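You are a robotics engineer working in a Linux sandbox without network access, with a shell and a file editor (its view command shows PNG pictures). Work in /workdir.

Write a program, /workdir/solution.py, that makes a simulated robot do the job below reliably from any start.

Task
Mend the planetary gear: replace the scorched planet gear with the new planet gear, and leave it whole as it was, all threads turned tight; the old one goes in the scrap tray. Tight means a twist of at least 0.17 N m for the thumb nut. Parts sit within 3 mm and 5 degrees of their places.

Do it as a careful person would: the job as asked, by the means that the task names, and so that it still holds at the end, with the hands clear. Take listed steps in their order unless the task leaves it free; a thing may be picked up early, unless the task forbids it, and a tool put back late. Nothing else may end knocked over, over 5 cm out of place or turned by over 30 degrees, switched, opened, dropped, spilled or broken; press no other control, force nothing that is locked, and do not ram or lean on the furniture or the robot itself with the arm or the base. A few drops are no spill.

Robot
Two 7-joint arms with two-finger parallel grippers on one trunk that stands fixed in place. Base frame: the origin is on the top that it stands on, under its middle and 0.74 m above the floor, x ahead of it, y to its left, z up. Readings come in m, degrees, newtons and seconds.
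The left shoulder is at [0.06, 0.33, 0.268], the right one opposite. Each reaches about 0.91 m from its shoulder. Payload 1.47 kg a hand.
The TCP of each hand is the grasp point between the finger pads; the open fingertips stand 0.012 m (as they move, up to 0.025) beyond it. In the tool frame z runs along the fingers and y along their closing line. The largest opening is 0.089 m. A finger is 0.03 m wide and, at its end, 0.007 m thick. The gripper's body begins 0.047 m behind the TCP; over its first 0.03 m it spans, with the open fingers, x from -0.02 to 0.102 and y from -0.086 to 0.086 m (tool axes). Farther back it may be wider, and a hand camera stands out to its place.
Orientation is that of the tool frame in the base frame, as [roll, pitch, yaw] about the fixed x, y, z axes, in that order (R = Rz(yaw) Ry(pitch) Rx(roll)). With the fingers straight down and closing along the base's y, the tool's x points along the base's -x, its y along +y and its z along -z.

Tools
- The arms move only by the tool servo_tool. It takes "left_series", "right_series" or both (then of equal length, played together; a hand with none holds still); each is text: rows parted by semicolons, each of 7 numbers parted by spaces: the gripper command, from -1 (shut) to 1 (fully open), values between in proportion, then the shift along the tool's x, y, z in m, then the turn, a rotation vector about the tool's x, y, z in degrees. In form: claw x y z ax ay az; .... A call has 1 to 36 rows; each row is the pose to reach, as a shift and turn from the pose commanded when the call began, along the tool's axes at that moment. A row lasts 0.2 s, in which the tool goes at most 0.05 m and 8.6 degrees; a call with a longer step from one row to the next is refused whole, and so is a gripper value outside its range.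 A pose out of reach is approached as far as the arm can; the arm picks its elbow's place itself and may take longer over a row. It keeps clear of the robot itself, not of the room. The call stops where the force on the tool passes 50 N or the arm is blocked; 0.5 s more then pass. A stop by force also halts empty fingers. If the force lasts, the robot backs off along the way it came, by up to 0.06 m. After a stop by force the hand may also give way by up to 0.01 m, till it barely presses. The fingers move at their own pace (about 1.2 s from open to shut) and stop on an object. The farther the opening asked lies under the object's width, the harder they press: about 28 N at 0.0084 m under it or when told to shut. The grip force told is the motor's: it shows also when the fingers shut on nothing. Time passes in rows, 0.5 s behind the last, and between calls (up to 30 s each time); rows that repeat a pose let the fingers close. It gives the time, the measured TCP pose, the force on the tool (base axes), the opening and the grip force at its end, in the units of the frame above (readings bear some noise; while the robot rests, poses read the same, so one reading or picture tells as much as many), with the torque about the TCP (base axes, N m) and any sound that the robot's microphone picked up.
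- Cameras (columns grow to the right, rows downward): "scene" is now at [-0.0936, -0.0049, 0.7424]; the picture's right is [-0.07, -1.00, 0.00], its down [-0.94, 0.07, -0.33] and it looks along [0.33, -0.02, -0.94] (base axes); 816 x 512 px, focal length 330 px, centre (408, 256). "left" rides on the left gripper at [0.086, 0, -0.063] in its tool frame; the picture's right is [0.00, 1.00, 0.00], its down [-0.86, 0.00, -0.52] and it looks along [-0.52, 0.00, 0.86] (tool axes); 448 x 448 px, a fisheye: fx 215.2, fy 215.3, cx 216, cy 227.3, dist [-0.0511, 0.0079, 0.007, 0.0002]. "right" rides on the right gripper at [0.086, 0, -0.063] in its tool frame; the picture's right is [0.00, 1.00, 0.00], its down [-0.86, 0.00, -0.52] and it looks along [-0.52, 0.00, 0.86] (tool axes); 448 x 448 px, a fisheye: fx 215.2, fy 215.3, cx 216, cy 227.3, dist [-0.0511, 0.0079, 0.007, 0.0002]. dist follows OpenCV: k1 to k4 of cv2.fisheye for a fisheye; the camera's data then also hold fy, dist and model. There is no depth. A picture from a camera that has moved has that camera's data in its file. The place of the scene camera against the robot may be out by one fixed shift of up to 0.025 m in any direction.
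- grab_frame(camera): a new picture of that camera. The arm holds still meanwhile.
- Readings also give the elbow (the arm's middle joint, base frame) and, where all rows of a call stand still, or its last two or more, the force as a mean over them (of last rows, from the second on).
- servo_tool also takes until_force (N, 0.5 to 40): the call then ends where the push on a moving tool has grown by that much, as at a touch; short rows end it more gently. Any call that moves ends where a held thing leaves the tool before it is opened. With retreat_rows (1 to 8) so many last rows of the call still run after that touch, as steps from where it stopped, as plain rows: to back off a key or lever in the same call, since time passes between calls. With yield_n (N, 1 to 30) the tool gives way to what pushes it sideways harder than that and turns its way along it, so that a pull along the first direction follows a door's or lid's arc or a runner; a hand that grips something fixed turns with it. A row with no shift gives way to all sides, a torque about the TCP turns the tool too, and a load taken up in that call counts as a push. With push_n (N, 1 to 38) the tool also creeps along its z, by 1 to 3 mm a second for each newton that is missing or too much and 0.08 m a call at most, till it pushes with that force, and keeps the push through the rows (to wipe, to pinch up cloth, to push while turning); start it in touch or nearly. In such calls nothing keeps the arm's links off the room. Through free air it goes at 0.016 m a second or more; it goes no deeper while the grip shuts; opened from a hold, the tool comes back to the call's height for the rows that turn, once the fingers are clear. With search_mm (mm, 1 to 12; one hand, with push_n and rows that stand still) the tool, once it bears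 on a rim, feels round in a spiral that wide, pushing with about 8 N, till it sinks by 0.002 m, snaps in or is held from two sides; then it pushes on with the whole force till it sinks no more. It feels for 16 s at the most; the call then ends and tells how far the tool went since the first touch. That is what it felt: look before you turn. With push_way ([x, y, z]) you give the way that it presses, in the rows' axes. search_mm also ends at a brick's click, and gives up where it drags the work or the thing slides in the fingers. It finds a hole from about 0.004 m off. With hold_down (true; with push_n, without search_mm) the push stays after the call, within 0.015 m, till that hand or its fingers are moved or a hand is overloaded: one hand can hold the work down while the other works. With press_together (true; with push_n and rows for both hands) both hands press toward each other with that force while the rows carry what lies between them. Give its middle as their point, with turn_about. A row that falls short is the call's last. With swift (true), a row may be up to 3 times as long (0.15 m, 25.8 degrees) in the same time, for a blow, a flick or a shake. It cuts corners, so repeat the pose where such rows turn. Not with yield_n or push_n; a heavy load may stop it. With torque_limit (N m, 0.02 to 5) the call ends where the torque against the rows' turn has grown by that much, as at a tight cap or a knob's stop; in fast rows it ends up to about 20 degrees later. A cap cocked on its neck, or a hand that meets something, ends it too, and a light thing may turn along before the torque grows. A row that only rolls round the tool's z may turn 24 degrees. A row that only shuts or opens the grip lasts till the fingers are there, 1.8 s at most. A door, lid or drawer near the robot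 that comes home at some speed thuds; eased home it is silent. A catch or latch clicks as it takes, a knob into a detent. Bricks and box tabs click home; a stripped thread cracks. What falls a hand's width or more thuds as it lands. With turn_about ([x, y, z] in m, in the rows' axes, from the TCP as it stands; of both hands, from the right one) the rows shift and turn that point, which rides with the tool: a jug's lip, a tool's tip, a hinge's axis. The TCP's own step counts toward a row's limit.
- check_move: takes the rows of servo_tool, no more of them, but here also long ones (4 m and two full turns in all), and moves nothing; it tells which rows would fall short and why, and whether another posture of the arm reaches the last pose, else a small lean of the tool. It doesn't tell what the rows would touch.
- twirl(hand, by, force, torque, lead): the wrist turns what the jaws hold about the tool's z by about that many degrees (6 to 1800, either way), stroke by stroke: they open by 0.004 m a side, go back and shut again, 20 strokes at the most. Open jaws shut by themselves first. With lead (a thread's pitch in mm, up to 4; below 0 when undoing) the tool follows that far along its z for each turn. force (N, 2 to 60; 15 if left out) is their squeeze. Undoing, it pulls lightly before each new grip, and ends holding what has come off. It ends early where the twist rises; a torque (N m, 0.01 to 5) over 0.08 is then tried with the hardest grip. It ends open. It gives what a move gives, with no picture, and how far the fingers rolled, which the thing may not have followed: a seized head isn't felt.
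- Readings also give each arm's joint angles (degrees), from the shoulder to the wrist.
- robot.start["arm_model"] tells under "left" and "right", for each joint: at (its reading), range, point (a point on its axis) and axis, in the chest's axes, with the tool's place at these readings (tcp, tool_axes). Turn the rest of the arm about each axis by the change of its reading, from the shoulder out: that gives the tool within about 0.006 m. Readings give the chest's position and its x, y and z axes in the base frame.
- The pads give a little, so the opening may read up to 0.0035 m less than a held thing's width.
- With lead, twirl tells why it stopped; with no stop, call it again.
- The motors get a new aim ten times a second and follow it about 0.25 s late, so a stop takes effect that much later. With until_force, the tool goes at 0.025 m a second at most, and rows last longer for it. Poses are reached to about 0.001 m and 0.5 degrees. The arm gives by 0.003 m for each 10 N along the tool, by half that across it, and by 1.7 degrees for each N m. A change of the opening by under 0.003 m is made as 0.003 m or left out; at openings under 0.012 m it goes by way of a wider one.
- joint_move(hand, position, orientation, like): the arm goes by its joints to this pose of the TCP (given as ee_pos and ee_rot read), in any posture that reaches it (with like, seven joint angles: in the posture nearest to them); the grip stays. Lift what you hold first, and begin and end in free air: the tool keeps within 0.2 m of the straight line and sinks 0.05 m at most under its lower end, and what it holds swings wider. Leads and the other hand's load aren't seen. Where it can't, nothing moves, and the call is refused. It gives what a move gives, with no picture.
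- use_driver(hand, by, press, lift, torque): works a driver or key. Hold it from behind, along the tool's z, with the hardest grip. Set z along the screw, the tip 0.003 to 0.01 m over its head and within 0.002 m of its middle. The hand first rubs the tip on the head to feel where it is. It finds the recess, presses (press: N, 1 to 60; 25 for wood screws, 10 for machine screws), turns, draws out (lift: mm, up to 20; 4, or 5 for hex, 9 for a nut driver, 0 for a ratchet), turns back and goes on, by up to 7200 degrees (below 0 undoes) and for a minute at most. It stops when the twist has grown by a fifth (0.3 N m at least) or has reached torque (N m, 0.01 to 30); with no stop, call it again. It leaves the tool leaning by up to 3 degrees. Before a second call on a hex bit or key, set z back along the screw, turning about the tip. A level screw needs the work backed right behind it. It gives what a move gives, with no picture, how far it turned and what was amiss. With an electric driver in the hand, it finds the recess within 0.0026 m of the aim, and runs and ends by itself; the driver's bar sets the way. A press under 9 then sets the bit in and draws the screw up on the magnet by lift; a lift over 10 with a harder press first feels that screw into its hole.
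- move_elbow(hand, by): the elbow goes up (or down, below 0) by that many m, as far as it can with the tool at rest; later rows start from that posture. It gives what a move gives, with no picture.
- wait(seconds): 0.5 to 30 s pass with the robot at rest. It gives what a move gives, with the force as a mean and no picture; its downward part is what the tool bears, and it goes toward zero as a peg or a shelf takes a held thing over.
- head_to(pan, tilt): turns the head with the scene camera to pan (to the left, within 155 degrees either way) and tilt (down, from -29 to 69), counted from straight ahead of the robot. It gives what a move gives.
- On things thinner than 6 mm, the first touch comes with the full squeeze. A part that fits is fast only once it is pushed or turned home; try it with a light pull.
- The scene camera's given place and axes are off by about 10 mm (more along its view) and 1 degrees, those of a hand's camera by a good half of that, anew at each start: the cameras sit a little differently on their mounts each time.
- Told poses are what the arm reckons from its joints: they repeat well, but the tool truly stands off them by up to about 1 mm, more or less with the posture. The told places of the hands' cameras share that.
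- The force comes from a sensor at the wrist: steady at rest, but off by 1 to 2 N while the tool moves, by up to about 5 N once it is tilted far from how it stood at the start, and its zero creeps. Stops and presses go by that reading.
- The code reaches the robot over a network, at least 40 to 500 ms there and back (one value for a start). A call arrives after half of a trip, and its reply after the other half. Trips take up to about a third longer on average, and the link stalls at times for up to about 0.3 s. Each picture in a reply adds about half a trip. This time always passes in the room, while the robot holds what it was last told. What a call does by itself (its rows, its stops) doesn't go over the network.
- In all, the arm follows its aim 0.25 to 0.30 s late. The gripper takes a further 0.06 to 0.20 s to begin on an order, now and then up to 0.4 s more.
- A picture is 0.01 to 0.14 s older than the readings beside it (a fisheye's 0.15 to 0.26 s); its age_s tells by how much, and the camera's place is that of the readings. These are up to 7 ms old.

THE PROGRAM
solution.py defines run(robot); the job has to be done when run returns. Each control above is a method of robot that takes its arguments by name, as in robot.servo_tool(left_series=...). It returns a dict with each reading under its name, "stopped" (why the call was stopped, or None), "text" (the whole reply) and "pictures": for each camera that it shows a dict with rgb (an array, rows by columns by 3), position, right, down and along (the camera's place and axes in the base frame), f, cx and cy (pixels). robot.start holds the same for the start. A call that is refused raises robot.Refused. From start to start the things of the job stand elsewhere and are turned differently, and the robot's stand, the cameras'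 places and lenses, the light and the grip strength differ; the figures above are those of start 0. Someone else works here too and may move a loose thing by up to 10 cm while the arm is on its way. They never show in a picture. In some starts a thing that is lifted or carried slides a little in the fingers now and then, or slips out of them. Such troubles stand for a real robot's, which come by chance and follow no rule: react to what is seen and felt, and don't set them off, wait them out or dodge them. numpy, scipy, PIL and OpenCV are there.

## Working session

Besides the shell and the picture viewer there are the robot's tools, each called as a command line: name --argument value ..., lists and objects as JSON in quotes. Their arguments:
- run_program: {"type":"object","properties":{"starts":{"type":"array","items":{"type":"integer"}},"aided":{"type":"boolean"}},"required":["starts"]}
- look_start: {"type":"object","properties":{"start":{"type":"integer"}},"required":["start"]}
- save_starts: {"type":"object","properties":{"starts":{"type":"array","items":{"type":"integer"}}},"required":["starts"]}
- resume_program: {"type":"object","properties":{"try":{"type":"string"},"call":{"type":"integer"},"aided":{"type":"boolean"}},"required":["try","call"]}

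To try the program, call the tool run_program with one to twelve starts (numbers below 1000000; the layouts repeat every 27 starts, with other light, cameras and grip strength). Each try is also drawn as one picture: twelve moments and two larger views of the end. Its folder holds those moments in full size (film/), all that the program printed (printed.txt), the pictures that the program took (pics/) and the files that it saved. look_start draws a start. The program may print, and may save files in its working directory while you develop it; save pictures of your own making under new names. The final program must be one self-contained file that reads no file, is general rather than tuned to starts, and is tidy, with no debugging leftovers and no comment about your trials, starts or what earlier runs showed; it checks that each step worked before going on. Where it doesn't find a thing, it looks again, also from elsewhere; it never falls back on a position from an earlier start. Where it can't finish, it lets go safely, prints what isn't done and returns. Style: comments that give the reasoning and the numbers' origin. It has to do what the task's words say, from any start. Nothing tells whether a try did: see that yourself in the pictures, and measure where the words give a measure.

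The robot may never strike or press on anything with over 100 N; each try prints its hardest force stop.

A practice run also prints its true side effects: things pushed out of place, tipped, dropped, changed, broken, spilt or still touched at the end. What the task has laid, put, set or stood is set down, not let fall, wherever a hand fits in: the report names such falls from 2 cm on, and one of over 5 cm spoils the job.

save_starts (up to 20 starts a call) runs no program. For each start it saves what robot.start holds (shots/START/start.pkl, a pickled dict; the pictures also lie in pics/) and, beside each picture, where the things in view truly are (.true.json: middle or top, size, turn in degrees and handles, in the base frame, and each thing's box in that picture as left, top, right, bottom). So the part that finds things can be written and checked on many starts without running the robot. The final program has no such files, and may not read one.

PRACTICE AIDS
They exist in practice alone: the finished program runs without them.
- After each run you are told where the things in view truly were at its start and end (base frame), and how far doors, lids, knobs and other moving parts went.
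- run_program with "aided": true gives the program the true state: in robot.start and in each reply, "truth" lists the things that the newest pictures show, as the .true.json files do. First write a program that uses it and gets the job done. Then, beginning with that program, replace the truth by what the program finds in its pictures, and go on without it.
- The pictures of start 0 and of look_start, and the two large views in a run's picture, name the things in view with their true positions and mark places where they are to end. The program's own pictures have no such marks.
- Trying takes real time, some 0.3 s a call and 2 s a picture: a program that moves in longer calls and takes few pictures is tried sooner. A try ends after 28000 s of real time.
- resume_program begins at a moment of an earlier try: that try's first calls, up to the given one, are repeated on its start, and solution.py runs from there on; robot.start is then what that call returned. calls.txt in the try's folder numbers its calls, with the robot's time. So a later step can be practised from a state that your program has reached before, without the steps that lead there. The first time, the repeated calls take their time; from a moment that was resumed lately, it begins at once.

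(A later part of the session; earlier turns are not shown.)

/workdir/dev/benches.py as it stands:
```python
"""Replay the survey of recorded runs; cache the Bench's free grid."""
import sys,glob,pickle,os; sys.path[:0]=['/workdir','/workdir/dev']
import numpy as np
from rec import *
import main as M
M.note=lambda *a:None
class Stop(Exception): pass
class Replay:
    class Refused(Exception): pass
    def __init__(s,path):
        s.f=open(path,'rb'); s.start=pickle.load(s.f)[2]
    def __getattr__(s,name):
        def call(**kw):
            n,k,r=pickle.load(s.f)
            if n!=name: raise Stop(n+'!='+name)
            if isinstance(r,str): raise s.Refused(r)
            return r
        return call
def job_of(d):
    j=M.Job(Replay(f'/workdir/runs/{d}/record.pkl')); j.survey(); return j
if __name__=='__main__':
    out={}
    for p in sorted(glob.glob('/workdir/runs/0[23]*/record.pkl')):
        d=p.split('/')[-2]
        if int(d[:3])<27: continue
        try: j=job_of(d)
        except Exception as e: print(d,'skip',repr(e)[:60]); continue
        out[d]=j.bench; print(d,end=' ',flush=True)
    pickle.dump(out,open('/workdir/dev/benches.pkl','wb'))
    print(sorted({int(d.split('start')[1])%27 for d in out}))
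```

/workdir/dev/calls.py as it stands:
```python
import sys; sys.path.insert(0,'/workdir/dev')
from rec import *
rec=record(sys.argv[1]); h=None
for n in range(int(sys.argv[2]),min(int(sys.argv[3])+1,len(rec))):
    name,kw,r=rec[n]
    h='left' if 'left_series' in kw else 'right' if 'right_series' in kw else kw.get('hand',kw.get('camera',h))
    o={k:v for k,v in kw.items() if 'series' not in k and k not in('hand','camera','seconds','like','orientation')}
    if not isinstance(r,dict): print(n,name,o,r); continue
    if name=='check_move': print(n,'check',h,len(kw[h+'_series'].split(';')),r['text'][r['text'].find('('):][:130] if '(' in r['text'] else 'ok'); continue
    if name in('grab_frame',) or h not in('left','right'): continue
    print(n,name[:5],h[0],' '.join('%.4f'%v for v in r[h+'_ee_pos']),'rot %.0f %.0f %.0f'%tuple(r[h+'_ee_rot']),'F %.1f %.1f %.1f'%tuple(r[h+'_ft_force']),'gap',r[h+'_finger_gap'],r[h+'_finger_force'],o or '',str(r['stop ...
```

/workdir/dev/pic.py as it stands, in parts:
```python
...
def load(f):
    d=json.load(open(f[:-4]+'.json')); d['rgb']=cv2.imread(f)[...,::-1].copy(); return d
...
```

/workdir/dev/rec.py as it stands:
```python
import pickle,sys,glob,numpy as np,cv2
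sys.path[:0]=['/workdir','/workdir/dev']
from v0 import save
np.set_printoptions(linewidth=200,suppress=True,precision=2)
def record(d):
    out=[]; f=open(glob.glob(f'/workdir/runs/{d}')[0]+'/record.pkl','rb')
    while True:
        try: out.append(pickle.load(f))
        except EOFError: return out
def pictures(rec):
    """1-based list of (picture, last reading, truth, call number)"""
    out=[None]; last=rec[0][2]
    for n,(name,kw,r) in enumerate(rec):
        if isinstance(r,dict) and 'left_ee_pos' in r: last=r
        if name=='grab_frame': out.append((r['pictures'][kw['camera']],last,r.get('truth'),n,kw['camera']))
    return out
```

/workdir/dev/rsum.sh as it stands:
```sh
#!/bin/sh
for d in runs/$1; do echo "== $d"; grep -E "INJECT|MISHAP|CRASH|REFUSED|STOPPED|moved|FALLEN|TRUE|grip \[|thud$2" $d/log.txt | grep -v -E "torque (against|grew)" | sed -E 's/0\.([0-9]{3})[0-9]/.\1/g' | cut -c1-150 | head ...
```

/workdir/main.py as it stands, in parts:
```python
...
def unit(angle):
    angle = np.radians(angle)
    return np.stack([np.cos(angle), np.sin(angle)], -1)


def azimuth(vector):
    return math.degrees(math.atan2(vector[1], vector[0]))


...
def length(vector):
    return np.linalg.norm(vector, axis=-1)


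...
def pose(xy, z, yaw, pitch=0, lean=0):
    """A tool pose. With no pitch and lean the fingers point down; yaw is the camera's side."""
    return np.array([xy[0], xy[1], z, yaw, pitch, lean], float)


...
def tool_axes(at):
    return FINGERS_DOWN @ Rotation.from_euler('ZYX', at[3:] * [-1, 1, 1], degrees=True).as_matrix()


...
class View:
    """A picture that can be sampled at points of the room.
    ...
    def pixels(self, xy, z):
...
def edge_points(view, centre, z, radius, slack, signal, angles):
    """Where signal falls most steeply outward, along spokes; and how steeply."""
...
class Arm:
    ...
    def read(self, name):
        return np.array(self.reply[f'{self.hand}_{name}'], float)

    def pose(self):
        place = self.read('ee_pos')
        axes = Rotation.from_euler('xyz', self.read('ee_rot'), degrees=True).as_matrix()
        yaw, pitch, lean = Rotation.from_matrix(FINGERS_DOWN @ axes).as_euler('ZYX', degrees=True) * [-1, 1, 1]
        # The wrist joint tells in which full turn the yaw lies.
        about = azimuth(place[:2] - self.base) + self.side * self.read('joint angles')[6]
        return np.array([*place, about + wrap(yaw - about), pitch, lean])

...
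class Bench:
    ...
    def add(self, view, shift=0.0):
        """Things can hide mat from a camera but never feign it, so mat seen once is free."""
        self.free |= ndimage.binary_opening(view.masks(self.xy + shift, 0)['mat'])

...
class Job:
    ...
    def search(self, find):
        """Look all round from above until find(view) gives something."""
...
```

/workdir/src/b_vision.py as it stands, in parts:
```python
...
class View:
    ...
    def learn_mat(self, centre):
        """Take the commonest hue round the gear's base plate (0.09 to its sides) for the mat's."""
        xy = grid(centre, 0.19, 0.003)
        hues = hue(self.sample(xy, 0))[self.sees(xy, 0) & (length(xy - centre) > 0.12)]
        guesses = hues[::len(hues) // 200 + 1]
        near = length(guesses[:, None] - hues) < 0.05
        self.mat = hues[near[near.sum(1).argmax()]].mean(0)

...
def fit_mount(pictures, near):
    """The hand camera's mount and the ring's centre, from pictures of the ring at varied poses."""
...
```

```bash
cd /workdir && grep -v margin runs/041_start80/log.txt | sed -n '22,70p' | cut -c1-190; sh dev/rsum.sh '041_*' '|EDGE' 14
```

```text
 484s c214 p26 over spot carrier [0.3002 0.1089] -90.0000 0.0365
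 489s c216 p26 set down carrier 0.0001 True
 493s c220 p27 parked ([0.2999 0.1093], 30.0000) [0.3000 0.1091] 30.3071
 511s c231 p28 gripped scorched planet expected [-0.0000 -0.0003] seen None above -0.0003
 521s c236 p29 tray ([0.2282 0.2469], 0) ([0.2162 0.2379], 92) [0.2282 0.2469 0.0459 0.0000 -0.0000 0.0000] 0.0324
 525s c240 p30 tray ([0.2162 0.2379], 92) ([0.2162 0.2379], 92) [0.2162 0.2379 0.0459 0.0000 -0.0000 0.0000] 0.0323
 530s c242 p30 set down scorched planet 0.0002 True
 535s c247 p31 in tray 1.2347
 553s c260 p34 picked new planet expected [0.0003 -0.0000] seen [0.0005 0.0003]
 559s c265 p35 hover new planet [0.0005 0.0003] [0.0001 0.0000] 0.0592
 559s c265 p35 planet turn -0.0677
 561s c266 p35 STOPPED servo_tool stopped in row 5 (right hand): the held thing left the tool; the commanded pose is now the measured one
 561s c266 p35 MISHAP new planet Astray('the fingers are empty')
 582s c281 p38 ratio False 0.7858 1.0000 -0.9504
 582s c281 p38 lying new planet [0.1666 0.0046 0.0260] [0.0000 0.0000 1.0] 1.2674 0.2627
 582s c281 p38 ratio False 0.5627 0.9962 -0.9848
 582s c281 p38 lying new planet [0.0986 -0.0354 0.0260] [0.0870 0.0038 1.00] 0.7612 -0.0005
 582s c281 p38 ratio False 0.7000 1.0000 -0.9848
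 582s c281 p38 lying new planet [0.1666 -0.0744 0.0260] [0.0000 0.0000 1.0] 0.7696 -0.0000
 606s c294 p41 ratio False 0.8400 0.9962 -0.9397
 606s c294 p41 lying new planet [0.1662 0.0039 0.0260] [0.0000 0.0872 1.00] 1.3192 0.3458
 625s c306 p44 ratio False 0.8030 1.0000 -0.9397
 625s c306 p44 lying new planet [0.1672 0.0039 0.0280] [0.0000 0.0000 1.0] 1.2623 0.2650
 625s c306 p44 ratio False 0.5725 0.9962 -0.9962
 625s c306 p44 lying new planet [0.0982 -0.0351 0.0260] [0.0870 0.0038 1.00] 0.7674 -0.0025
 625s c306 p44 ratio False 0.6993 0.9962 -0.9848
 625s c306 p44 lying new planet [0.1662 -0.0741 0.0260] [0.0872 0.0000 1.00] 0.7588 -0.0002
 703s c364 p56 ratio True 1.2311 0.2701 -0.7157
 703s c364 p56 lying new planet [-0.0988 -0.0931 0.0150] [-0.66 -0.2394 -0.72] 0.2784 0.5202
 703s c364 p56 ratio True 0.9952 0.0481 0.0762
 703s c364 p56 lying new planet [-0.0818 -0.0911 0.0230] [0.99 0.1491 0.0481] 0.3283 0.5307
 703s c364 p56 ratio True 1.2190 0.1859 -0.9962
 703s c364 p56 lying new planet [-0.0978 -0.0631 0.0110] [-0.0870 -0.0038 -1.00] 0.2966 0.5435
 727s c377 p59 ratio True 0.9833 0.3259 -0.9955
 727s c377 p59 lying new planet [0.1022 -0.2851 0.0340] [0.4464 0.83 0.3259] 0.5946 0.4546
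 750s c393 p62 ratio True 1.0390 0.5729 -0.8813
 750s c393 p62 lying new planet [-0.1038 0.1109 0.0340] [0.82 0.0775 0.57] 0.6246 0.8975
 750s c393 p62 ratio True 0.9936 0.0000 -0.0762
 750s c393 p62 lying new planet [-0.0998 0.1429 0.0220] [1.00 0.0000 0.0000] 0.4086 0.6541
 750s c393 p62 ratio True 1.0432 0.4345 -0.9629
 750s c393 p62 lying new planet [-0.1058 0.1109 0.0240] [-0.2617 -0.0661 -0.96] 0.6364 0.8874
 790s c419 p67 ratio True 1.1832 0.8577 -0.9264
 790s c419 p67 lying new planet [-0.0948 -0.1751 0.0140] [-0.3656 -0.0899 -0.93] 1.0660 0.9185
 810s c446 p70 ratio True 1.1716 0.9942 -0.9836
 810s c446 p70 lying new planet [-0.1068 -0.0991 0.0120] [-0.1620 0.0793 -0.98] 0.3213 0.9857
 810s c446 p70 ratio True 1.1228 0.9969 -0.7073
 810s c446 p70 lying new planet [-0.0968 -0.1761 0.0150] [-0.70 -0.1276 -0.71] 0.9220 0.8291
 810s c446 p70 FALLEN new planet [-0.0968 -0.1761 0.0150] [-0.70 -0.1276 -0.71]
 832s c477 p70 grip [-0.0782 -0.1694 0.0282 202.5 60.0 0.0000] 0.0387 [-0.0170 -0.0000] -42.0000 0.0470
== runs/041_start103
 416s c191 p23 MISHAP thumb nut OutOfReach('the arm fell short of its aim')
1124s c607 p72 MISHAP hand wheel Trouble('the hand wheel has slid in the fingers')
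1157s c635 p78 MISHAP hand wheel Trouble('the hand wheel has slid in the fingers')
1191s c663 p84 MISHAP hand wheel Trouble('the hand wheel has slid in the fingers')
1223s c691 p90 MISHAP hand wheel Trouble('the hand wheel has slid in the fingers')
1270s c721 p96 MISHAP hand wheel Trouble('the hand wheel has slid in the fingers')
1303s c749 p102 MISHAP hand wheel Trouble('the hand wheel has slid in the fingers')
1361s c783 p108 MISHAP hand wheel Trouble('the hand wheel has slid in the fingers')
1395s c811 p114 MISHAP hand wheel Trouble('the hand wheel has slid in the fingers')
1434s c841 p120 MISHAP hand wheel Trouble('the hand wheel has slid in the fingers')
1469s c869 p126 MISHAP hand wheel Trouble('the hand wheel has slid in the fingers')
1502s c897 p132 MISHAP hand wheel Trouble('the hand wheel has slid in the fingers')
1537s c925 p138 MISHAP hand wheel Trouble('the hand wheel has slid in the fingers')
== runs/041_start112
 505s c253 p30 EDGE [.104 -.208 .096 21.8 -.100 .000]
 519s c265 p33 moved new planet [.097 -.091] [.035 -.112]
== runs/041_start116
== runs/041_start77
 925s c577 p61 MISHAP thumb nut Trouble('the thumb nut has slid in the fingers')
== runs/041_start78
== runs/041_start79
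== runs/041_start80
 561s c266 p35 STOPPED servo_tool stopped in row 5 (right hand): the held thing left the tool; the commanded pose is now the measured one
 561s c266 p35 MISHAP new planet Astray('the fingers are empty')
 810s c446 p70 FALLEN new planet [-.096 -.176 .015] [-0.70 -.127 -0.71]
 832s c477 p70 grip [-.078 -.169 .028 202.5 60.0 .000] .038 [-.017 -.000] -42.0000 .047
 836s c478 p70 MISHAP new planet Trouble('the hand met something on its way down')
1314s c992 p123 EDGE [.294 .263 .345 79.9 .300 .200]
== runs/041_start81
 521s c274 p38 moved carrier [.117 .130] [.090 .199]
1010s c530 p62 MISHAP hand wheel Trouble('the hand wheel has slid in the fingers')
== runs/041_start94
== runs/041_start97
```

```bash
cd /workdir && grep -E "wheel" runs/041_start103/log.txt | grep -v "margin shape\|margin gap\|margin face" | sed -n '1,75p' | cut -c1-150; python dev/calls.py 041_start103 186 196; grep -h " lying " runs/0[234]*/log.txt | awk '{c=$(NF-1); f=$NF; if (c>0.73 && f<0.42 && f>0.02) print $5,$6,$7,$8,$9,c,f}' | sort | uniq | cut -c1-100 | head -70
```

```text
  69s c62 p13 margin circle -0.4836 0.1401 hand wheel @take_off
  69s c62 p13 gripped hand wheel expected [0.0001 0.0002] seen [-0.0005 -0.0004] above 0.0006
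  76s c67 p14 over spot hand wheel [0.2193 0.1867] 0.0000 0.0356
  80s c69 p14 set down hand wheel -0.0001 True
  83s c73 p15 margin circle 0.7007 0.1285 hand wheel @park
1106s c593 p69 margin circle 1.2109 0.1031 hand wheel @stand_over
1111s c597 p70 margin circle 0.9274 0.0841 hand wheel @stand_over
1117s c602 p71 margin circle -0.4376 0.1103 hand wheel @pick_up
1117s c602 p71 picked hand wheel expected [0.0003 -0.0000] seen [-0.0017 -0.0001]
1124s c607 p72 hover hand wheel [-0.0017 -0.0001] None 0.0824
1124s c607 p72 MISHAP hand wheel Trouble('the hand wheel has slid in the fingers')
1129s c611 p73 over spot hand wheel [0.2353 -0.1293] 135.0000 0.0364
1133s c613 p73 set down hand wheel -0.0005 True
1136s c617 p74 margin circle 0.8049 0.1040 hand wheel @park
1139s c621 p75 margin circle 0.8472 0.1215 hand wheel @stand_over
1139s c621 p75 margin circle 0.8484 0.6303 hand wheel @stand_over
1144s c625 p76 margin circle 0.7768 0.0841 hand wheel @stand_over
1144s c625 p76 margin circle 0.7416 0.7109 hand wheel @stand_over
1151s c630 p77 margin circle -0.1727 0.1037 hand wheel @pick_up
1151s c630 p77 picked hand wheel expected [0.0003 0.0000] seen [-0.0012 0.0000]
1157s c635 p78 hover hand wheel [-0.0012 0.0000] None 0.0821
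1157s c635 p78 MISHAP hand wheel Trouble('the hand wheel has slid in the fingers')
1162s c639 p79 over spot hand wheel [0.1913 -0.1093] 0.0000 0.0361
1166s c641 p79 set down hand wheel 0.0001 True
1170s c645 p80 margin circle 0.8463 0.1215 hand wheel @park
1172s c649 p81 margin circle 0.9063 0.0881 hand wheel @stand_over
1178s c653 p82 margin circle 0.7466 0.1132 hand wheel @stand_over
1185s c658 p83 margin circle -0.6240 0.1276 hand wheel @pick_up
1185s c658 p83 picked hand wheel expected [0.0001 0.0000] seen [-0.0019 -0.0003]
1191s c663 p84 hover hand wheel [-0.0019 -0.0003] None 0.0819
1191s c663 p84 MISHAP hand wheel Trouble('the hand wheel has slid in the fingers')
1195s c667 p85 over spot hand wheel [0.2313 -0.1053] 135.0000 0.0364
1199s c669 p85 set down hand wheel 0.0000 True
1203s c673 p86 margin circle 0.7934 0.0962 hand wheel @park
1206s c677 p87 margin circle 0.8575 0.1042 hand wheel @stand_over
1211s c681 p88 margin circle 0.9003 0.1126 hand wheel @stand_over
1217s c686 p89 margin circle -0.1519 0.1264 hand wheel @pick_up
1217s c686 p89 picked hand wheel expected [-0.0004 -0.0000] seen [-0.0022 -0.0000]
1223s c691 p90 hover hand wheel [-0.0022 -0.0000] None 0.0824
1223s c691 p90 MISHAP hand wheel Trouble('the hand wheel has slid in the fingers')
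1234s c696 p91 over spot hand wheel [0.3033 -0.1893] -90.0000 0.0359
1238s c698 p91 set down hand wheel 0.0002 True
1242s c702 p92 margin circle 0.9014 0.0904 hand wheel @park
1245s c706 p93 margin circle 0.9424 0.1007 hand wheel @stand_over
1250s c710 p94 margin circle 0.8863 0.0763 hand wheel @stand_over
1258s c715 p95 margin circle -0.1930 0.1718 hand wheel @pick_up
1258s c715 p95 picked hand wheel expected [-0.0003 0.0000] seen [-0.0019 0.0001]
1270s c721 p96 hover hand wheel [-0.0019 0.0001] None 0.0817
1270s c721 p96 MISHAP hand wheel Trouble('the hand wheel has slid in the fingers')
1275s c725 p97 over spot hand wheel [0.1953 -0.1173] 0.0000 0.0355
1279s c727 p97 set down hand wheel -0.0001 True
1282s c731 p98 margin circle 0.7535 0.0872 hand wheel @park
1285s c735 p99 margin circle 0.8058 0.1010 hand wheel @stand_over
1291s c739 p100 margin circle 0.6878 0.1243 hand wheel @stand_over
1297s c744 p101 margin circle -0.6312 0.1716 hand wheel @pick_up
1297s c744 p101 picked hand wheel expected [0.0003 0.0000] seen [-0.0021 -0.0002]
1303s c749 p102 hover hand wheel [-0.0021 -0.0002] None 0.0814
1303s c749 p102 MISHAP hand wheel Trouble('the hand wheel has slid in the fingers')
1308s c753 p103 over spot hand wheel [0.2353 -0.1013] 135.0000 0.0356
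1312s c755 p103 set down hand wheel 0.0000 True
1315s c759 p104 margin circle 0.8163 0.1011 hand wheel @park
1337s c768 p105 margin circle 0.9903 0.1000 hand wheel @stand_over
1343s c772 p106 margin circle 0.8009 0.1086 hand wheel @stand_over
1350s c777 p107 margin circle -0.2736 0.1392 hand wheel @pick_up
1350s c777 p107 picked hand wheel expected [-0.0001 -0.0000] seen [-0.0016 -0.0003]
1361s c783 p108 hover hand wheel [-0.0016 -0.0003] None 0.0819
1361s c783 p108 MISHAP hand wheel Trouble('the hand wheel has slid in the fingers')
1367s c787 p109 over spot hand wheel [0.1833 -0.1533] 0.0000 0.0356
1370s c789 p109 set down hand wheel 0.0000 True
1374s c793 p110 margin circle 0.8480 0.1262 hand wheel @park
1377s c797 p111 margin circle 0.7667 0.1438 hand wheel @stand_over
1377s c797 p111 margin circle -0.4927 0.5880 hand wheel @stand_over
1377s c797 p111 margin circle 0.0280 0.8279 hand wheel @stand_over
1382s c801 p112 margin circle 0.6760 0.1332 hand wheel @stand_over
1389s c806 p113 margin circle -0.5078 0.1221 hand wheel @pick_up
186 check left 10 ok
187 servo l 0.1713 0.1593 0.0680 rot -180 -0 0 F -0.2 0.0 -0.1 gap 0.0227 27.9  
188 wait l 0.1714 0.1592 0.0680 rot -180 0 0 F -0.5 -0.2 -0.2 gap 0.0227 27.6  
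190 servo l 0.1718 0.1592 0.0403 rot -180 -0 0 F -0.5 0.1 0.0 gap 0.0227 27.4 {'until_force': 5} 
191 servo l 0.1716 0.1593 0.0403 rot -180 0 0 F -0.2 0.0 -0.2 gap 0.0227 28.1 {'until_force': 2} 
192 check left 25 ok
193 servo l 0.2640 0.1120 0.0679 rot 180 0 -149 F -0.3 0.1 0.0 gap 0.0227 28.1  
194 servo l 0.2830 0.1016 0.0683 rot 180 0 -180 F -0.3 0.2 0.0 gap 0.0227 28.1  
195 wait l 0.2827 0.1018 0.0683 rot 180 0 -180 F -0.3 0.2 -0.2 gap 0.0227 27.8  
carrier [0.2522 0.0121 0.0410] [0.3495 1.2222 0.4102
new planet [0.1662 0.0039 0.0260] 1.2890 0.2901
new planet [0.1662 0.0039 0.0260] 1.3192 0.3458
new planet [0.1662 0.0039 0.0260] 1.3204 0.3343
new planet [0.1666 0.0046 0.0260] 1.2674 0.2627
new planet [0.1672 0.0039 0.0280] 1.2623 0.2650
new planet [0.1690 0.0053 0.0380] 1.1544 0.4035
new planet [0.1853 0.0075 0.0280] 1.1299 0.3954
new planet [0.2633 0.2021 0.0140] 0.9116 0.4158
thumb nut [0.1864 0.1370 0.0110] 0.8888 0.3909
thumb nut [0.2877 -0.0855 0.0110] 0.9002 0.0803
thumb nut [0.2877 -0.0855 0.0110] 0.9199 0.1172
thumb nut [0.2907 -0.0895 0.0110] 0.9096 0.0915
```

```bash
cd /workdir && grep -E "margin rim" runs/041_start103/log.txt | grep -E "hover|pick_up|take_off|sits" | awk '{print $3,$6,$7}' | tr '\n' ';'; echo; grep -h "margin rim" runs/039_*/log.txt runs/041_*/log.txt | grep -E "hover" | awk '{print $6}' | sort -n | tr '\n' ' '; grep -E "hover hand|picked hand" runs/039_*/log.txt runs/041_*/log.txt | grep -v start103 | cut -c5-140; grep -B3 -A3 "lying thumb nut .0.2877" runs/0*/log.txt | cut -c1-160 | head -20; python - <<'E'
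import sys; sys.path.insert(0,'dev')
from rec import *
rec=record('041_start103'); P=pictures(rec)
print(rec[191][2]['text'][:600])
ims=[cv2.resize(np.ascontiguousarray(P[i][0]['rgb'][110:310,116:316]),None,fx=2,fy=2,interpolation=cv2.INTER_CUBIC) for i in (13,71,72,144)]
cv2.imwrite('/tmp/a.png',np.hstack(ims)[...,::-1])
E
```

```text
p13 38.6933 @take_off;p71 26.4053 @pick_up;p72 9.3761 @hover;p77 44.1190 @pick_up;p78 9.0845 @hover;p83 37.8955 @pick_up;p84 8.7424 @hover;p89 36.2515 @pick_up;p90 8.8235 @hover;p95 39.5454 @pick_up;p96 9.3705 @hover;p101 35.8967 @pick_up;p102 8.9202 @hover;p107 43.0215 @pick_up;p108 6.4841 @hover;p113 25.9339 @pick_up;p114 7.8961 @hover;p119 38.3055 @pick_up;p120 8.0559 @hover;p125 39.5202 @pick_up;p126 7.2740 @hover;p131 35.1204 @pick_up;p132 5.8688 @hover;p137 33.7793 @pick_up;p138 5.5073 @hover;p143 32.7217 @pick_up;p144 38.4311 @hover;p145 52.6082 @sits;
5.5073 5.8688 6.4841 7.2740 7.8961 8.0559 8.7424 8.8235 8.9202 9.0845 9.3705 9.3761 22.6572 23.8458 28.2215 29.0509 30.9149 34.9819 35.0474 35.2715 36.1035 36.1681 37.0034 37.8203 38.4311 38.7055 40.5145 40.6193 40.7586 41.3307 41.6040 44.0201 44.0780 45.6601 57.4483 /039_start110/log.txt:1156s c587 p65 picked hand wheel expected [0.0005 0.0000] seen [-0.0009 0.0001]
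/039_start110/log.txt:1163s c592 p66 hover hand wheel [-0.0009 0.0001] [-0.0009 0.0001] 0.0818
/039_start65/log.txt:1098s c528 p59 picked hand wheel expected [0.0005 0.0000] seen [-0.0013 -0.0001]
/039_start65/log.txt:1105s c533 p60 hover hand wheel [-0.0013 -0.0001] [-0.0015 -0.0003] 0.0816
/039_start67/log.txt:1200s c705 p96 picked hand wheel expected [0.0000 0.0000] seen [-0.0012 0.0001]
/039_start67/log.txt:1213s c712 p97 hover hand wheel [-0.0012 0.0001] [-0.0017 0.0002] 0.0820
/039_start68/log.txt:1170s c646 p71 picked hand wheel expected [-0.0002 -0.0000] seen [-0.0013 0.0003]
/039_start68/log.txt:1176s c651 p72 hover hand wheel [-0.0013 0.0003] [-0.0013 0.0002] 0.0824
/039_start69/log.txt:1142s c583 p71 picked hand wheel expected [-0.0005 0.0000] seen [-0.0020 -0.0000]
/039_start69/log.txt:1149s c588 p72 hover hand wheel [-0.0020 -0.0000] [-0.0027 -0.0003] 0.0820
/039_start70/log.txt:1118s c528 p60 picked hand wheel expected [0.0001 0.0000] seen [-0.0009 0.0001]
/039_start70/log.txt:1126s c533 p61 hover hand wheel [-0.0009 0.0001] [-0.0013 -0.0001] 0.0816
/039_start71/log.txt:1070s c564 p67 picked hand wheel expected [0.0002 0.0000] seen [-0.0010 0.0000]
/039_start71/log.txt:1076s c569 p68 hover hand wheel [-0.0010 0.0000] [-0.0010 -0.0000] 0.0823
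/039_start72/log.txt:1122s c525 p59 picked hand wheel expected [-0.0002 0.0000] seen [-0.0013 0.0000]
/039_start72/log.txt:1128s c530 p60 hover hand wheel [-0.0013 0.0000] [-0.0014 -0.0002] 0.0822
/039_start73/log.txt:1041s c512 p59 picked hand wheel expected [-0.0004 -0.0000] seen [-0.0025 -0.0000]
/039_start73/log.txt:1052s c518 p60 hover hand wheel [-0.0025 -0.0000] [-0.0025 -0.0002] 0.0815
/039_start74/log.txt:1108s c514 p59 picked hand wheel expected [-0.0000 0.0000] seen [-0.0014 -0.0001]
/039_start74/log.txt:1114s c519 p60 hover hand wheel [-0.0014 -0.0001] [-0.0011 -0.0003] 0.0817
/039_start75/log.txt:1086s c586 p71 picked hand wheel expected [0.0002 -0.0000] seen [-0.0008 -0.0002]
/039_start75/log.txt:1092s c591 p72 hover hand wheel [-0.0008 -0.0002] [-0.0008 -0.0004] 0.0818
/039_start76/log.txt:1104s c518 p58 picked hand wheel expected [-0.0002 -0.0000] seen [-0.0017 0.0002]
/039_start76/log.txt:1110s c523 p59 hover hand wheel [-0.0017 0.0002] [-0.0033 0.0002] 0.0817
/039_start76/log.txt:1142s c546 p64 picked hand wheel expected [-0.0003 -0.0000] seen [-0.0022 -0.0001]
/039_start76/log.txt:1149s c551 p65 hover hand wheel [-0.0022 -0.0001] [-0.0021 0.0002] 0.0819
/041_start112/log.txt:1059s c537 p61 picked hand wheel expected [0.0005 -0.0000] seen [-0.0012 -0.0003]
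/041_start112/log.txt:1066s c542 p62 hover hand wheel [-0.0012 -0.0003] [-0.0012 -0.0001] 0.0817
/041_start116/log.txt: 995s c520 p58 picked hand wheel expected [-0.0002 0.0000] seen [-0.0014 -0.0001]
/041_start116/log.txt:1001s c525 p59 hover hand wheel [-0.0014 -0.0001] [-0.0017 -0.0001] 0.0818
/041_start77/log.txt:1103s c671 p71 picked hand wheel expected [0.0006 0.0000] seen [-0.0012 -0.0001]
/041_start77/log.txt:1110s c676 p72 hover hand wheel [-0.0012 -0.0001] [-0.0011 -0.0002] 0.0819
/041_start78/log.txt:1196s c514 p59 picked hand wheel expected [0.0002 -0.0000] seen [-0.0016 0.0001]
/041_start78/log.txt:1204s c519 p60 hover hand wheel [-0.0016 0.0001] [-0.0020 0.0003] 0.0817
/041_start79/log.txt:1110s c523 p59 picked hand wheel expected [0.0002 0.0000] seen [-0.0015 -0.0000]
/041_start79/log.txt:1117s c528 p60 hover hand wheel [-0.0015 -0.0000] [-0.0018 -0.0000] 0.0819
/041_start81/log.txt:1004s c525 p61 picked hand wheel expected [-0.0003 -0.0000] seen [-0.0020 -0.0001]
/041_start81/log.txt:1010s c530 p62 hover hand wheel [-0.0020 -0.0001] [-0.0039 -0.0002] 0.0820
/041_start81/log.txt:1040s c553 p67 picked hand wheel expected [-0.0000 -0.0000] seen [-0.0018 -0.0001]
/041_start81/log.txt:1047s c558 p68 hover hand wheel [-0.0018 -0.0001] [-0.0010 0.0000] 0.0821
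/041_start94/log.txt:1132s c561 p59 picked hand wheel expected [0.0004 0.0000] seen [-0.0016 0.0001]
/041_start94/log.txt:1139s c566 p60 hover hand wheel [-0.0016 0.0001] [-0.0011 0.0000] 0.0825
/041_start97/log.txt:1044s c529 p59 picked hand wheel expected [0.0002 -0.0000] seen [-0.0019 0.0004]
/041_start97/log.txt:1050s c534 p60 hover hand wheel [-0.0019 0.0004] [-0.0016 0.0002] 0.0819
runs/024_start5/log.txt- 439s c182 p22 INJECT thumb nut 2 10 [0.2036 -0.1376 0.0916 50.0 -0.0222 -0.0386]
runs/024_start5/log.txt- 441s c183 p22 STOPPED servo_tool stopped in row 6 (right hand): the force on the tool passed its limit at 50 N (the readings are from a
runs/024_start5/log.txt- 443s c184 p22 MISHAP thumb nut Astray('the fingers are empty')
runs/024_start5/log.txt: 463s c198 p25 lying thumb nut [0.2877 -0.0855 0.0110] [0.0907 -0.9 0.3809] 0.9199 0.1172
runs/024_start5/log.txt- 483s c211 p28 lying thumb nut [0.1444 -0.0850 0.0110] [-0.2192 0.2866 0.9] -1 -1
runs/024_start5/log.txt- 503s c224 p31 lying thumb nut [0.2914 -0.0850 0.0110] [-0.1728 -0.1728 1.0] 0.9874 0.7435
runs/024_start5/log.txt- 510s c227 p31 TRUE (([0.1990 -0.1360 0.0410], 0))
runs/024_start5/log.txt- 510s c227 p31 MISHAP thumb nut Trouble('the arm fell short of its aim')
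runs/024_start5/log.txt: 526s c241 p34 lying thumb nut [0.2877 -0.0855 0.0110] [0.0656 -0.9 0.3821] 0.9002 0.0803
runs/024_start5/log.txt- 545s c253 p37 lying thumb nut [0.1444 -0.0850 0.0110] [-0.2192 0.2866 0.9] -1 -1
runs/024_start5/log.txt- 564s c265 p40 lying thumb nut [0.2924 -0.0870 0.0110] [-0.2709 -0.1534 1.0] 0.8747 0.7791
runs/024_start5/log.txt- 573s c268 p40 TRUE (([0.1990 -0.1360 0.0410], 0))
t: 416.4
left_ee_pos: [0.1716, 0.1593, 0.0403]
left_ee_rot: [-180.0, 0.0, 0.0]
left_ft_force: [-0.2, 0.0, -0.2]
left_torque: [-0.01, -0.04, 0.0]
left_finger_gap: 0.0227
left_finger_force: 28.1
left_joint angles: [43.1, -33.2, 23.8, 181.1, 24.4, 32.2, 42.3]
left_elbow: [-0.042, 0.397, 0.5391]
left hand out of reach, approached as far as the arm can: row 2 (row 2: the arm would meet the robot's body; short by 0.004 m and 0.0 degrees)
right_ee_pos: [0.211, -0.89, 0.3797]
right_ee_rot: [179.9, -0.2, 75.0]
right_ft_force: [0.0, -0.5, 0.1]
right_torque: [0.06, -0.01, -0.01]
right_finger_gap: 0.089
r
```

View /tmp/a.png

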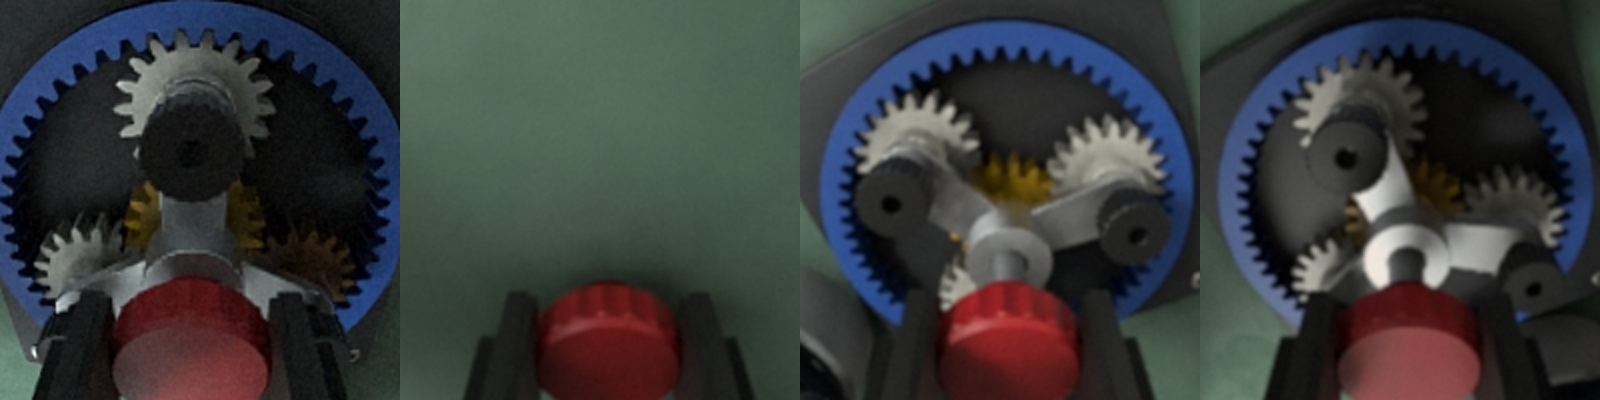

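```bash
cd /workdir && cat > dev/wheels.py <<'E'
"""Collect (view, near, foot, who) for every wheel sighting of recorded runs."""
import sys,re; sys.path[:0]=['/workdir','/workdir/dev']
from benches import *
from main import *
out=[]
for d in sys.argv[1:]:
    d=d.rstrip('/').split('/')[-1]
    try: j=job_of(d)
    except Exception as e: print(d,'skip',e); continue
    P=pictures(record(d)); arm=j.arm; seen=set(); log=open(f'/workdir/runs/{d}/log.txt').read().split('\n')
    for l in log:
        m=re.search(r' p(\d+) margin rim \S+ @(\w+)',l)
        if not m or m[1] in seen or m[2] not in('take_off','pick_up','hover','sits','stand_over','park'): continue
        seen.add(m[1]); pic,last,_,n,cam=P[int(m[1])]
        if cam!=arm.hand: continue
        arm.reply=last; at=arm.pose()
        out.append(dict(run=d,p=int(m[1]),who=m[2],pic=dict(pic,position=at[:3]+tool_axes(at)@arm.lens),mount=arm.mount,mat=arm.mat,at=at,centre=arm.centre))
    print(d,len(out),end='; ',flush=True)
pickle.dump(out,open('/tmp/wheels.pkl','wb'))
E
python dev/wheels.py runs/041_* runs/039_* ; cat > /tmp/w1.py <<'E'
import sys,pickle; sys.path[:0]=['/workdir','/workdir/dev']
import main as M; from main import *
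M.note=lambda *a:None
W=pickle.load(open('/tmp/wheels.pkl','rb')); ims=[]
for w in [w for w in W if w['run']=='041_start103' and w['p'] in(13,70,71,72)]+[w for w in W if w['run']=='041_start81' and w['who'] in('pick_up','hover')]:
    v=View(w['pic'],w['mount'],w['mat']); at=w['at']; foot=at[2]-0.035 if w['who']!='stand_over' else 0
    c=w['centre'] if w['who']=='take_off' else at[:2]
    im=(255*(w['pic']['rgb']/255)**.7).astype(np.uint8); k=3
    im=cv2.resize(im,None,fx=k,fy=k,interpolation=cv2.INTER_CUBIC)
    for z,r in((0.027,.0185),(0.015,.0195),(0,.01)):
        for p in v.pixels(c+r*unit(np.arange(0,360,10)),foot+z): cv2.circle(im,tuple(((p+.5)*k).astype(int).tolist()),1,(0,255,255),-1)
    p=(v.pixels(c[None],foot+.02)[0]*k).astype(int); ims.append(im[p[1]-190:p[1]+190,p[0]-190:p[0]+190])
cv2.imwrite('/tmp/a.png',np.vstack([np.hstack(ims[:4]),np.hstack(ims[4:8])])[...,::-1])
E
python /tmp/w1.py
```

```text
041_start103 32; 041_start112 39; 041_start116 46; 041_start77 53; 041_start78 60; 041_start79 67; 041_start80 69; 041_start81 81; 041_start94 88; 041_start97 95; 039_start110 102; 039_start65 109; 039_start67 116; 039_start68 123; 039_start69 130; 039_start70 137; 039_start71 144; 039_start72 151; 039_start73 158; 039_start74 165; 039_start75 172; 039_start76 184; Traceback (most recent call last):
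  File "/tmp/w1.py", line 13, in <module>
    cv2.imwrite('/tmp/a.png',np.vstack([np.hstack(ims[:4]),np.hstack(ims[4:8])])[...,::-1])
                             ~~~~~~~~~^^^^^^^^^^^^^^^^^^^^^^^^^^^^^^^^^^^^^^^^^^
    return _nx.concatenate(arrs, 0, dtype=dtype, casting=casting)
           ~~~~~~~~~~~~~~~^^^^^^^^^^^^^^^^^^^^^^^^^^^^^^^^^^^^^^^
ValueError: all the input array dimensions except for the concatenation axis must match exactly, but along dimension 1, the array at index 0 has size 1520 and the array at index 1 has size 380
```

View /tmp/a.png

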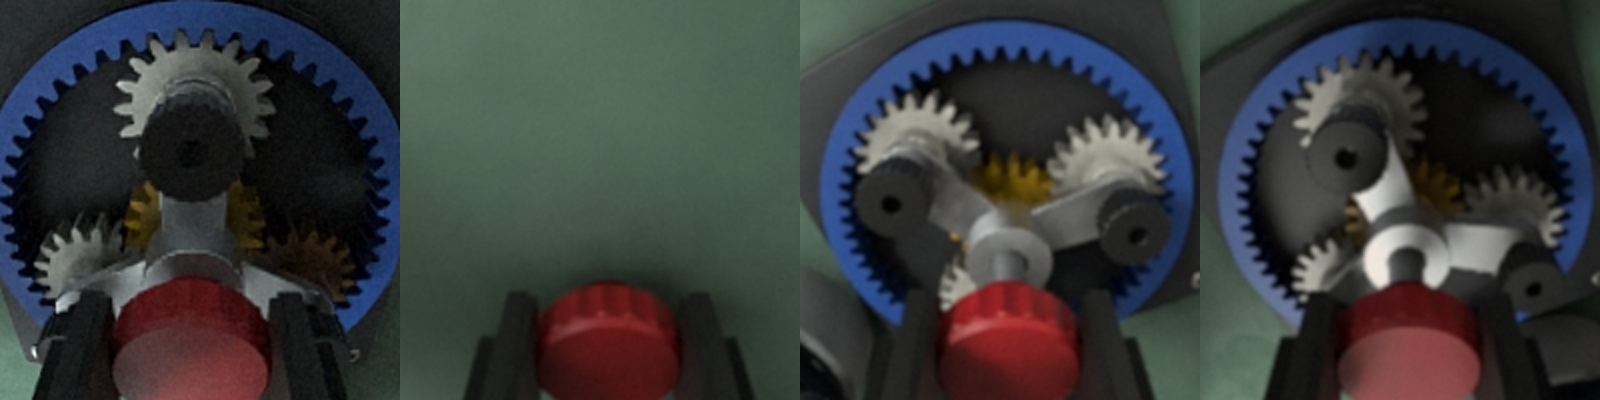

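```bash
cd /workdir && sed -i "s/^cv2.imwrite.*/ims=(ims+[ims[0]*0]*8)[:8]\ncv2.imwrite('\/tmp\/a.png',np.vstack([np.hstack(ims[:4]),np.hstack(ims[4:8])])[...,::-1])/; s/w\['run'\]=='041_start103' and w\['p'\] in(13,70,71,72)/w['run']=='041_start103' and w['p'] in(13,14,15,142,143,144)/" /tmp/w1.py && python - <<'E'
import pickle
W=pickle.load(open('/tmp/wheels.pkl','rb'))
print([(w['p'],w['who']) for w in W if w['run']=='041_start103'])
E
sed -i 's/if cam!=arm.hand: continue/if cam!=arm.hand:\n            arm=j.arm=other(j,d,P,cam)/' dev/wheels.py && python - <<'E'
s=open('/workdir/dev/wheels.py').read()
s=s.replace("out=[]\n","""def other(j,d,P,cam):
    arm=[a for a in j.arms if a.hand==cam][0]
    if arm.centre is None:
        pics=[]
        for pic,last,_,n,c in [p for p in P[1:] if p[4]==cam][:11]:
            arm.reply=last; at=arm.pose(); pics.append(dict(pic,position=at[:3]+tool_axes(at)@arm.lens))
        arm.mount,arm.centre=fit_mount(pics,j.bench.centre); v=View(pics[0],arm.mount); v.learn_mat(arm.centre); arm.mat=v.mat
    return arm
out=[]
""")
open('/workdir/dev/wheels.py','w').write(s)
E
python dev/wheels.py runs/041_* runs/039_* runs/038_* >/dev/null; sed -i "s/in(13,14,15,142,143,144)/in(13,70,71,72)/" /tmp/w1.py; python /tmp/w1.py
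```

```text
[(13, 'take_off'), (15, 'park'), (105, 'stand_over'), (106, 'stand_over'), (107, 'pick_up'), (108, 'hover'), (110, 'park'), (111, 'stand_over'), (112, 'stand_over'), (113, 'pick_up'), (114, 'hover'), (116, 'park'), (117, 'stand_over'), (118, 'stand_over'), (119, 'pick_up'), (120, 'hover'), (122, 'park'), (123, 'stand_over'), (124, 'stand_over'), (125, 'pick_up'), (126, 'hover'), (128, 'park'), (129, 'stand_over'), (130, 'stand_over'), (131, 'pick_up'), (132, 'hover'), (134, 'park'), (135, 'stand_over'), (136, 'stand_over'), (137, 'pick_up'), (138, 'hover'), (140, 'park')]
```

View /tmp/a.png

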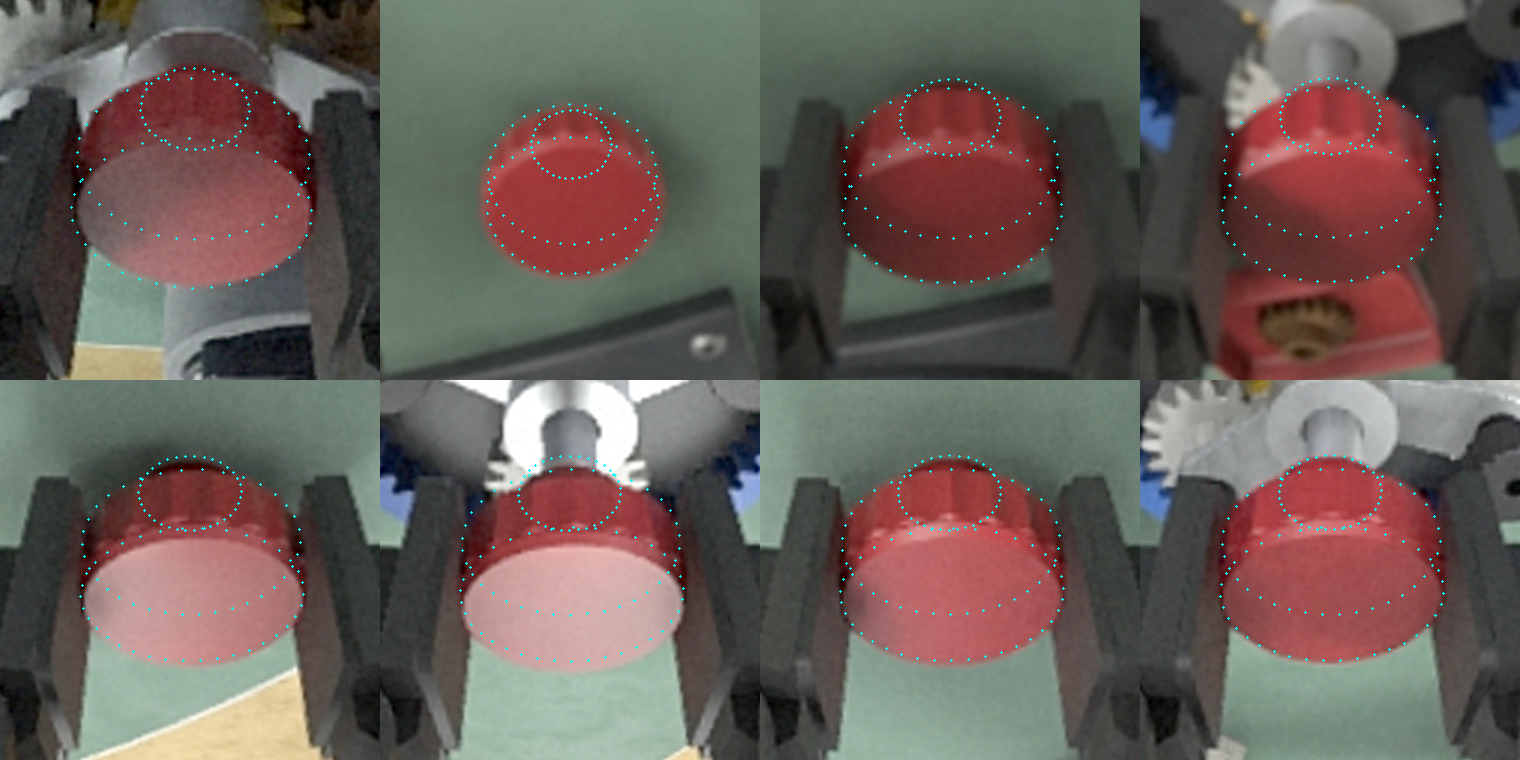

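```bash
cd /workdir && cat > /tmp/w2.py <<'E'
import sys,pickle; sys.path[:0]=['/workdir','/workdir/dev']
import main as M; from main import *
M.note=lambda *a:None
np.set_printoptions(linewidth=200,suppress=True,precision=1)
W=pickle.load(open('/tmp/wheels.pkl','rb'))
rel=np.arange(0,181,10)
for who in('take_off','sits'):
    R=[]
    for w in W:
        if w['who']!=who: continue
        v=View(w['pic'],w['mount'],w['mat']); c=w['centre']; az=azimuth(c-v.place[:2])
        for s in(1,-1):
            z=np.where(rel<=90,.027,.015)[:,None]+.064
            pts,st=edge_points(v,c,z,.019,.0025,redness,az+s*rel); R.append(1000*length(pts-c))
    print(who,len(R)); print(rel); print(np.median(R,0)); print(np.median(abs(R-np.median(R,0)),0))
E
python /tmp/w2.py
```

```text
take_off 60
[  0  10  20  30  40  50  60  70  80  90 100 110 120 130 140 150 160 170 180]
[18.8 18.8 18.7 18.7 18.5 18.4 18.2 18.3 18.3 18.3 18.9 19.1 19.4 19.9 19.7 20.2 20.4 21.1 21.2]
[0.2 0.2 0.3 0.3 0.3 0.3 0.3 0.4 0.3 0.3 0.4 0.3 0.4 0.4 0.3 0.3 0.2 0.3 0.3]
sits 58
[  0  10  20  30  40  50  60  70  80  90 100 110 120 130 140 150 160 170 180]
[18.6 18.5 18.5 18.5 18.3 18.5 18.6 18.8 19.  19.4 20.2 20.  19.8 20.  20.  20.1 20.2 20.3 20.5]
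[0.2 0.2 0.2 0.2 0.2 0.2 0.2 0.2 0.2 0.3 0.2 0.2 0.2 0.2 0.2 0.2 0.2 0.2 0.2]
```

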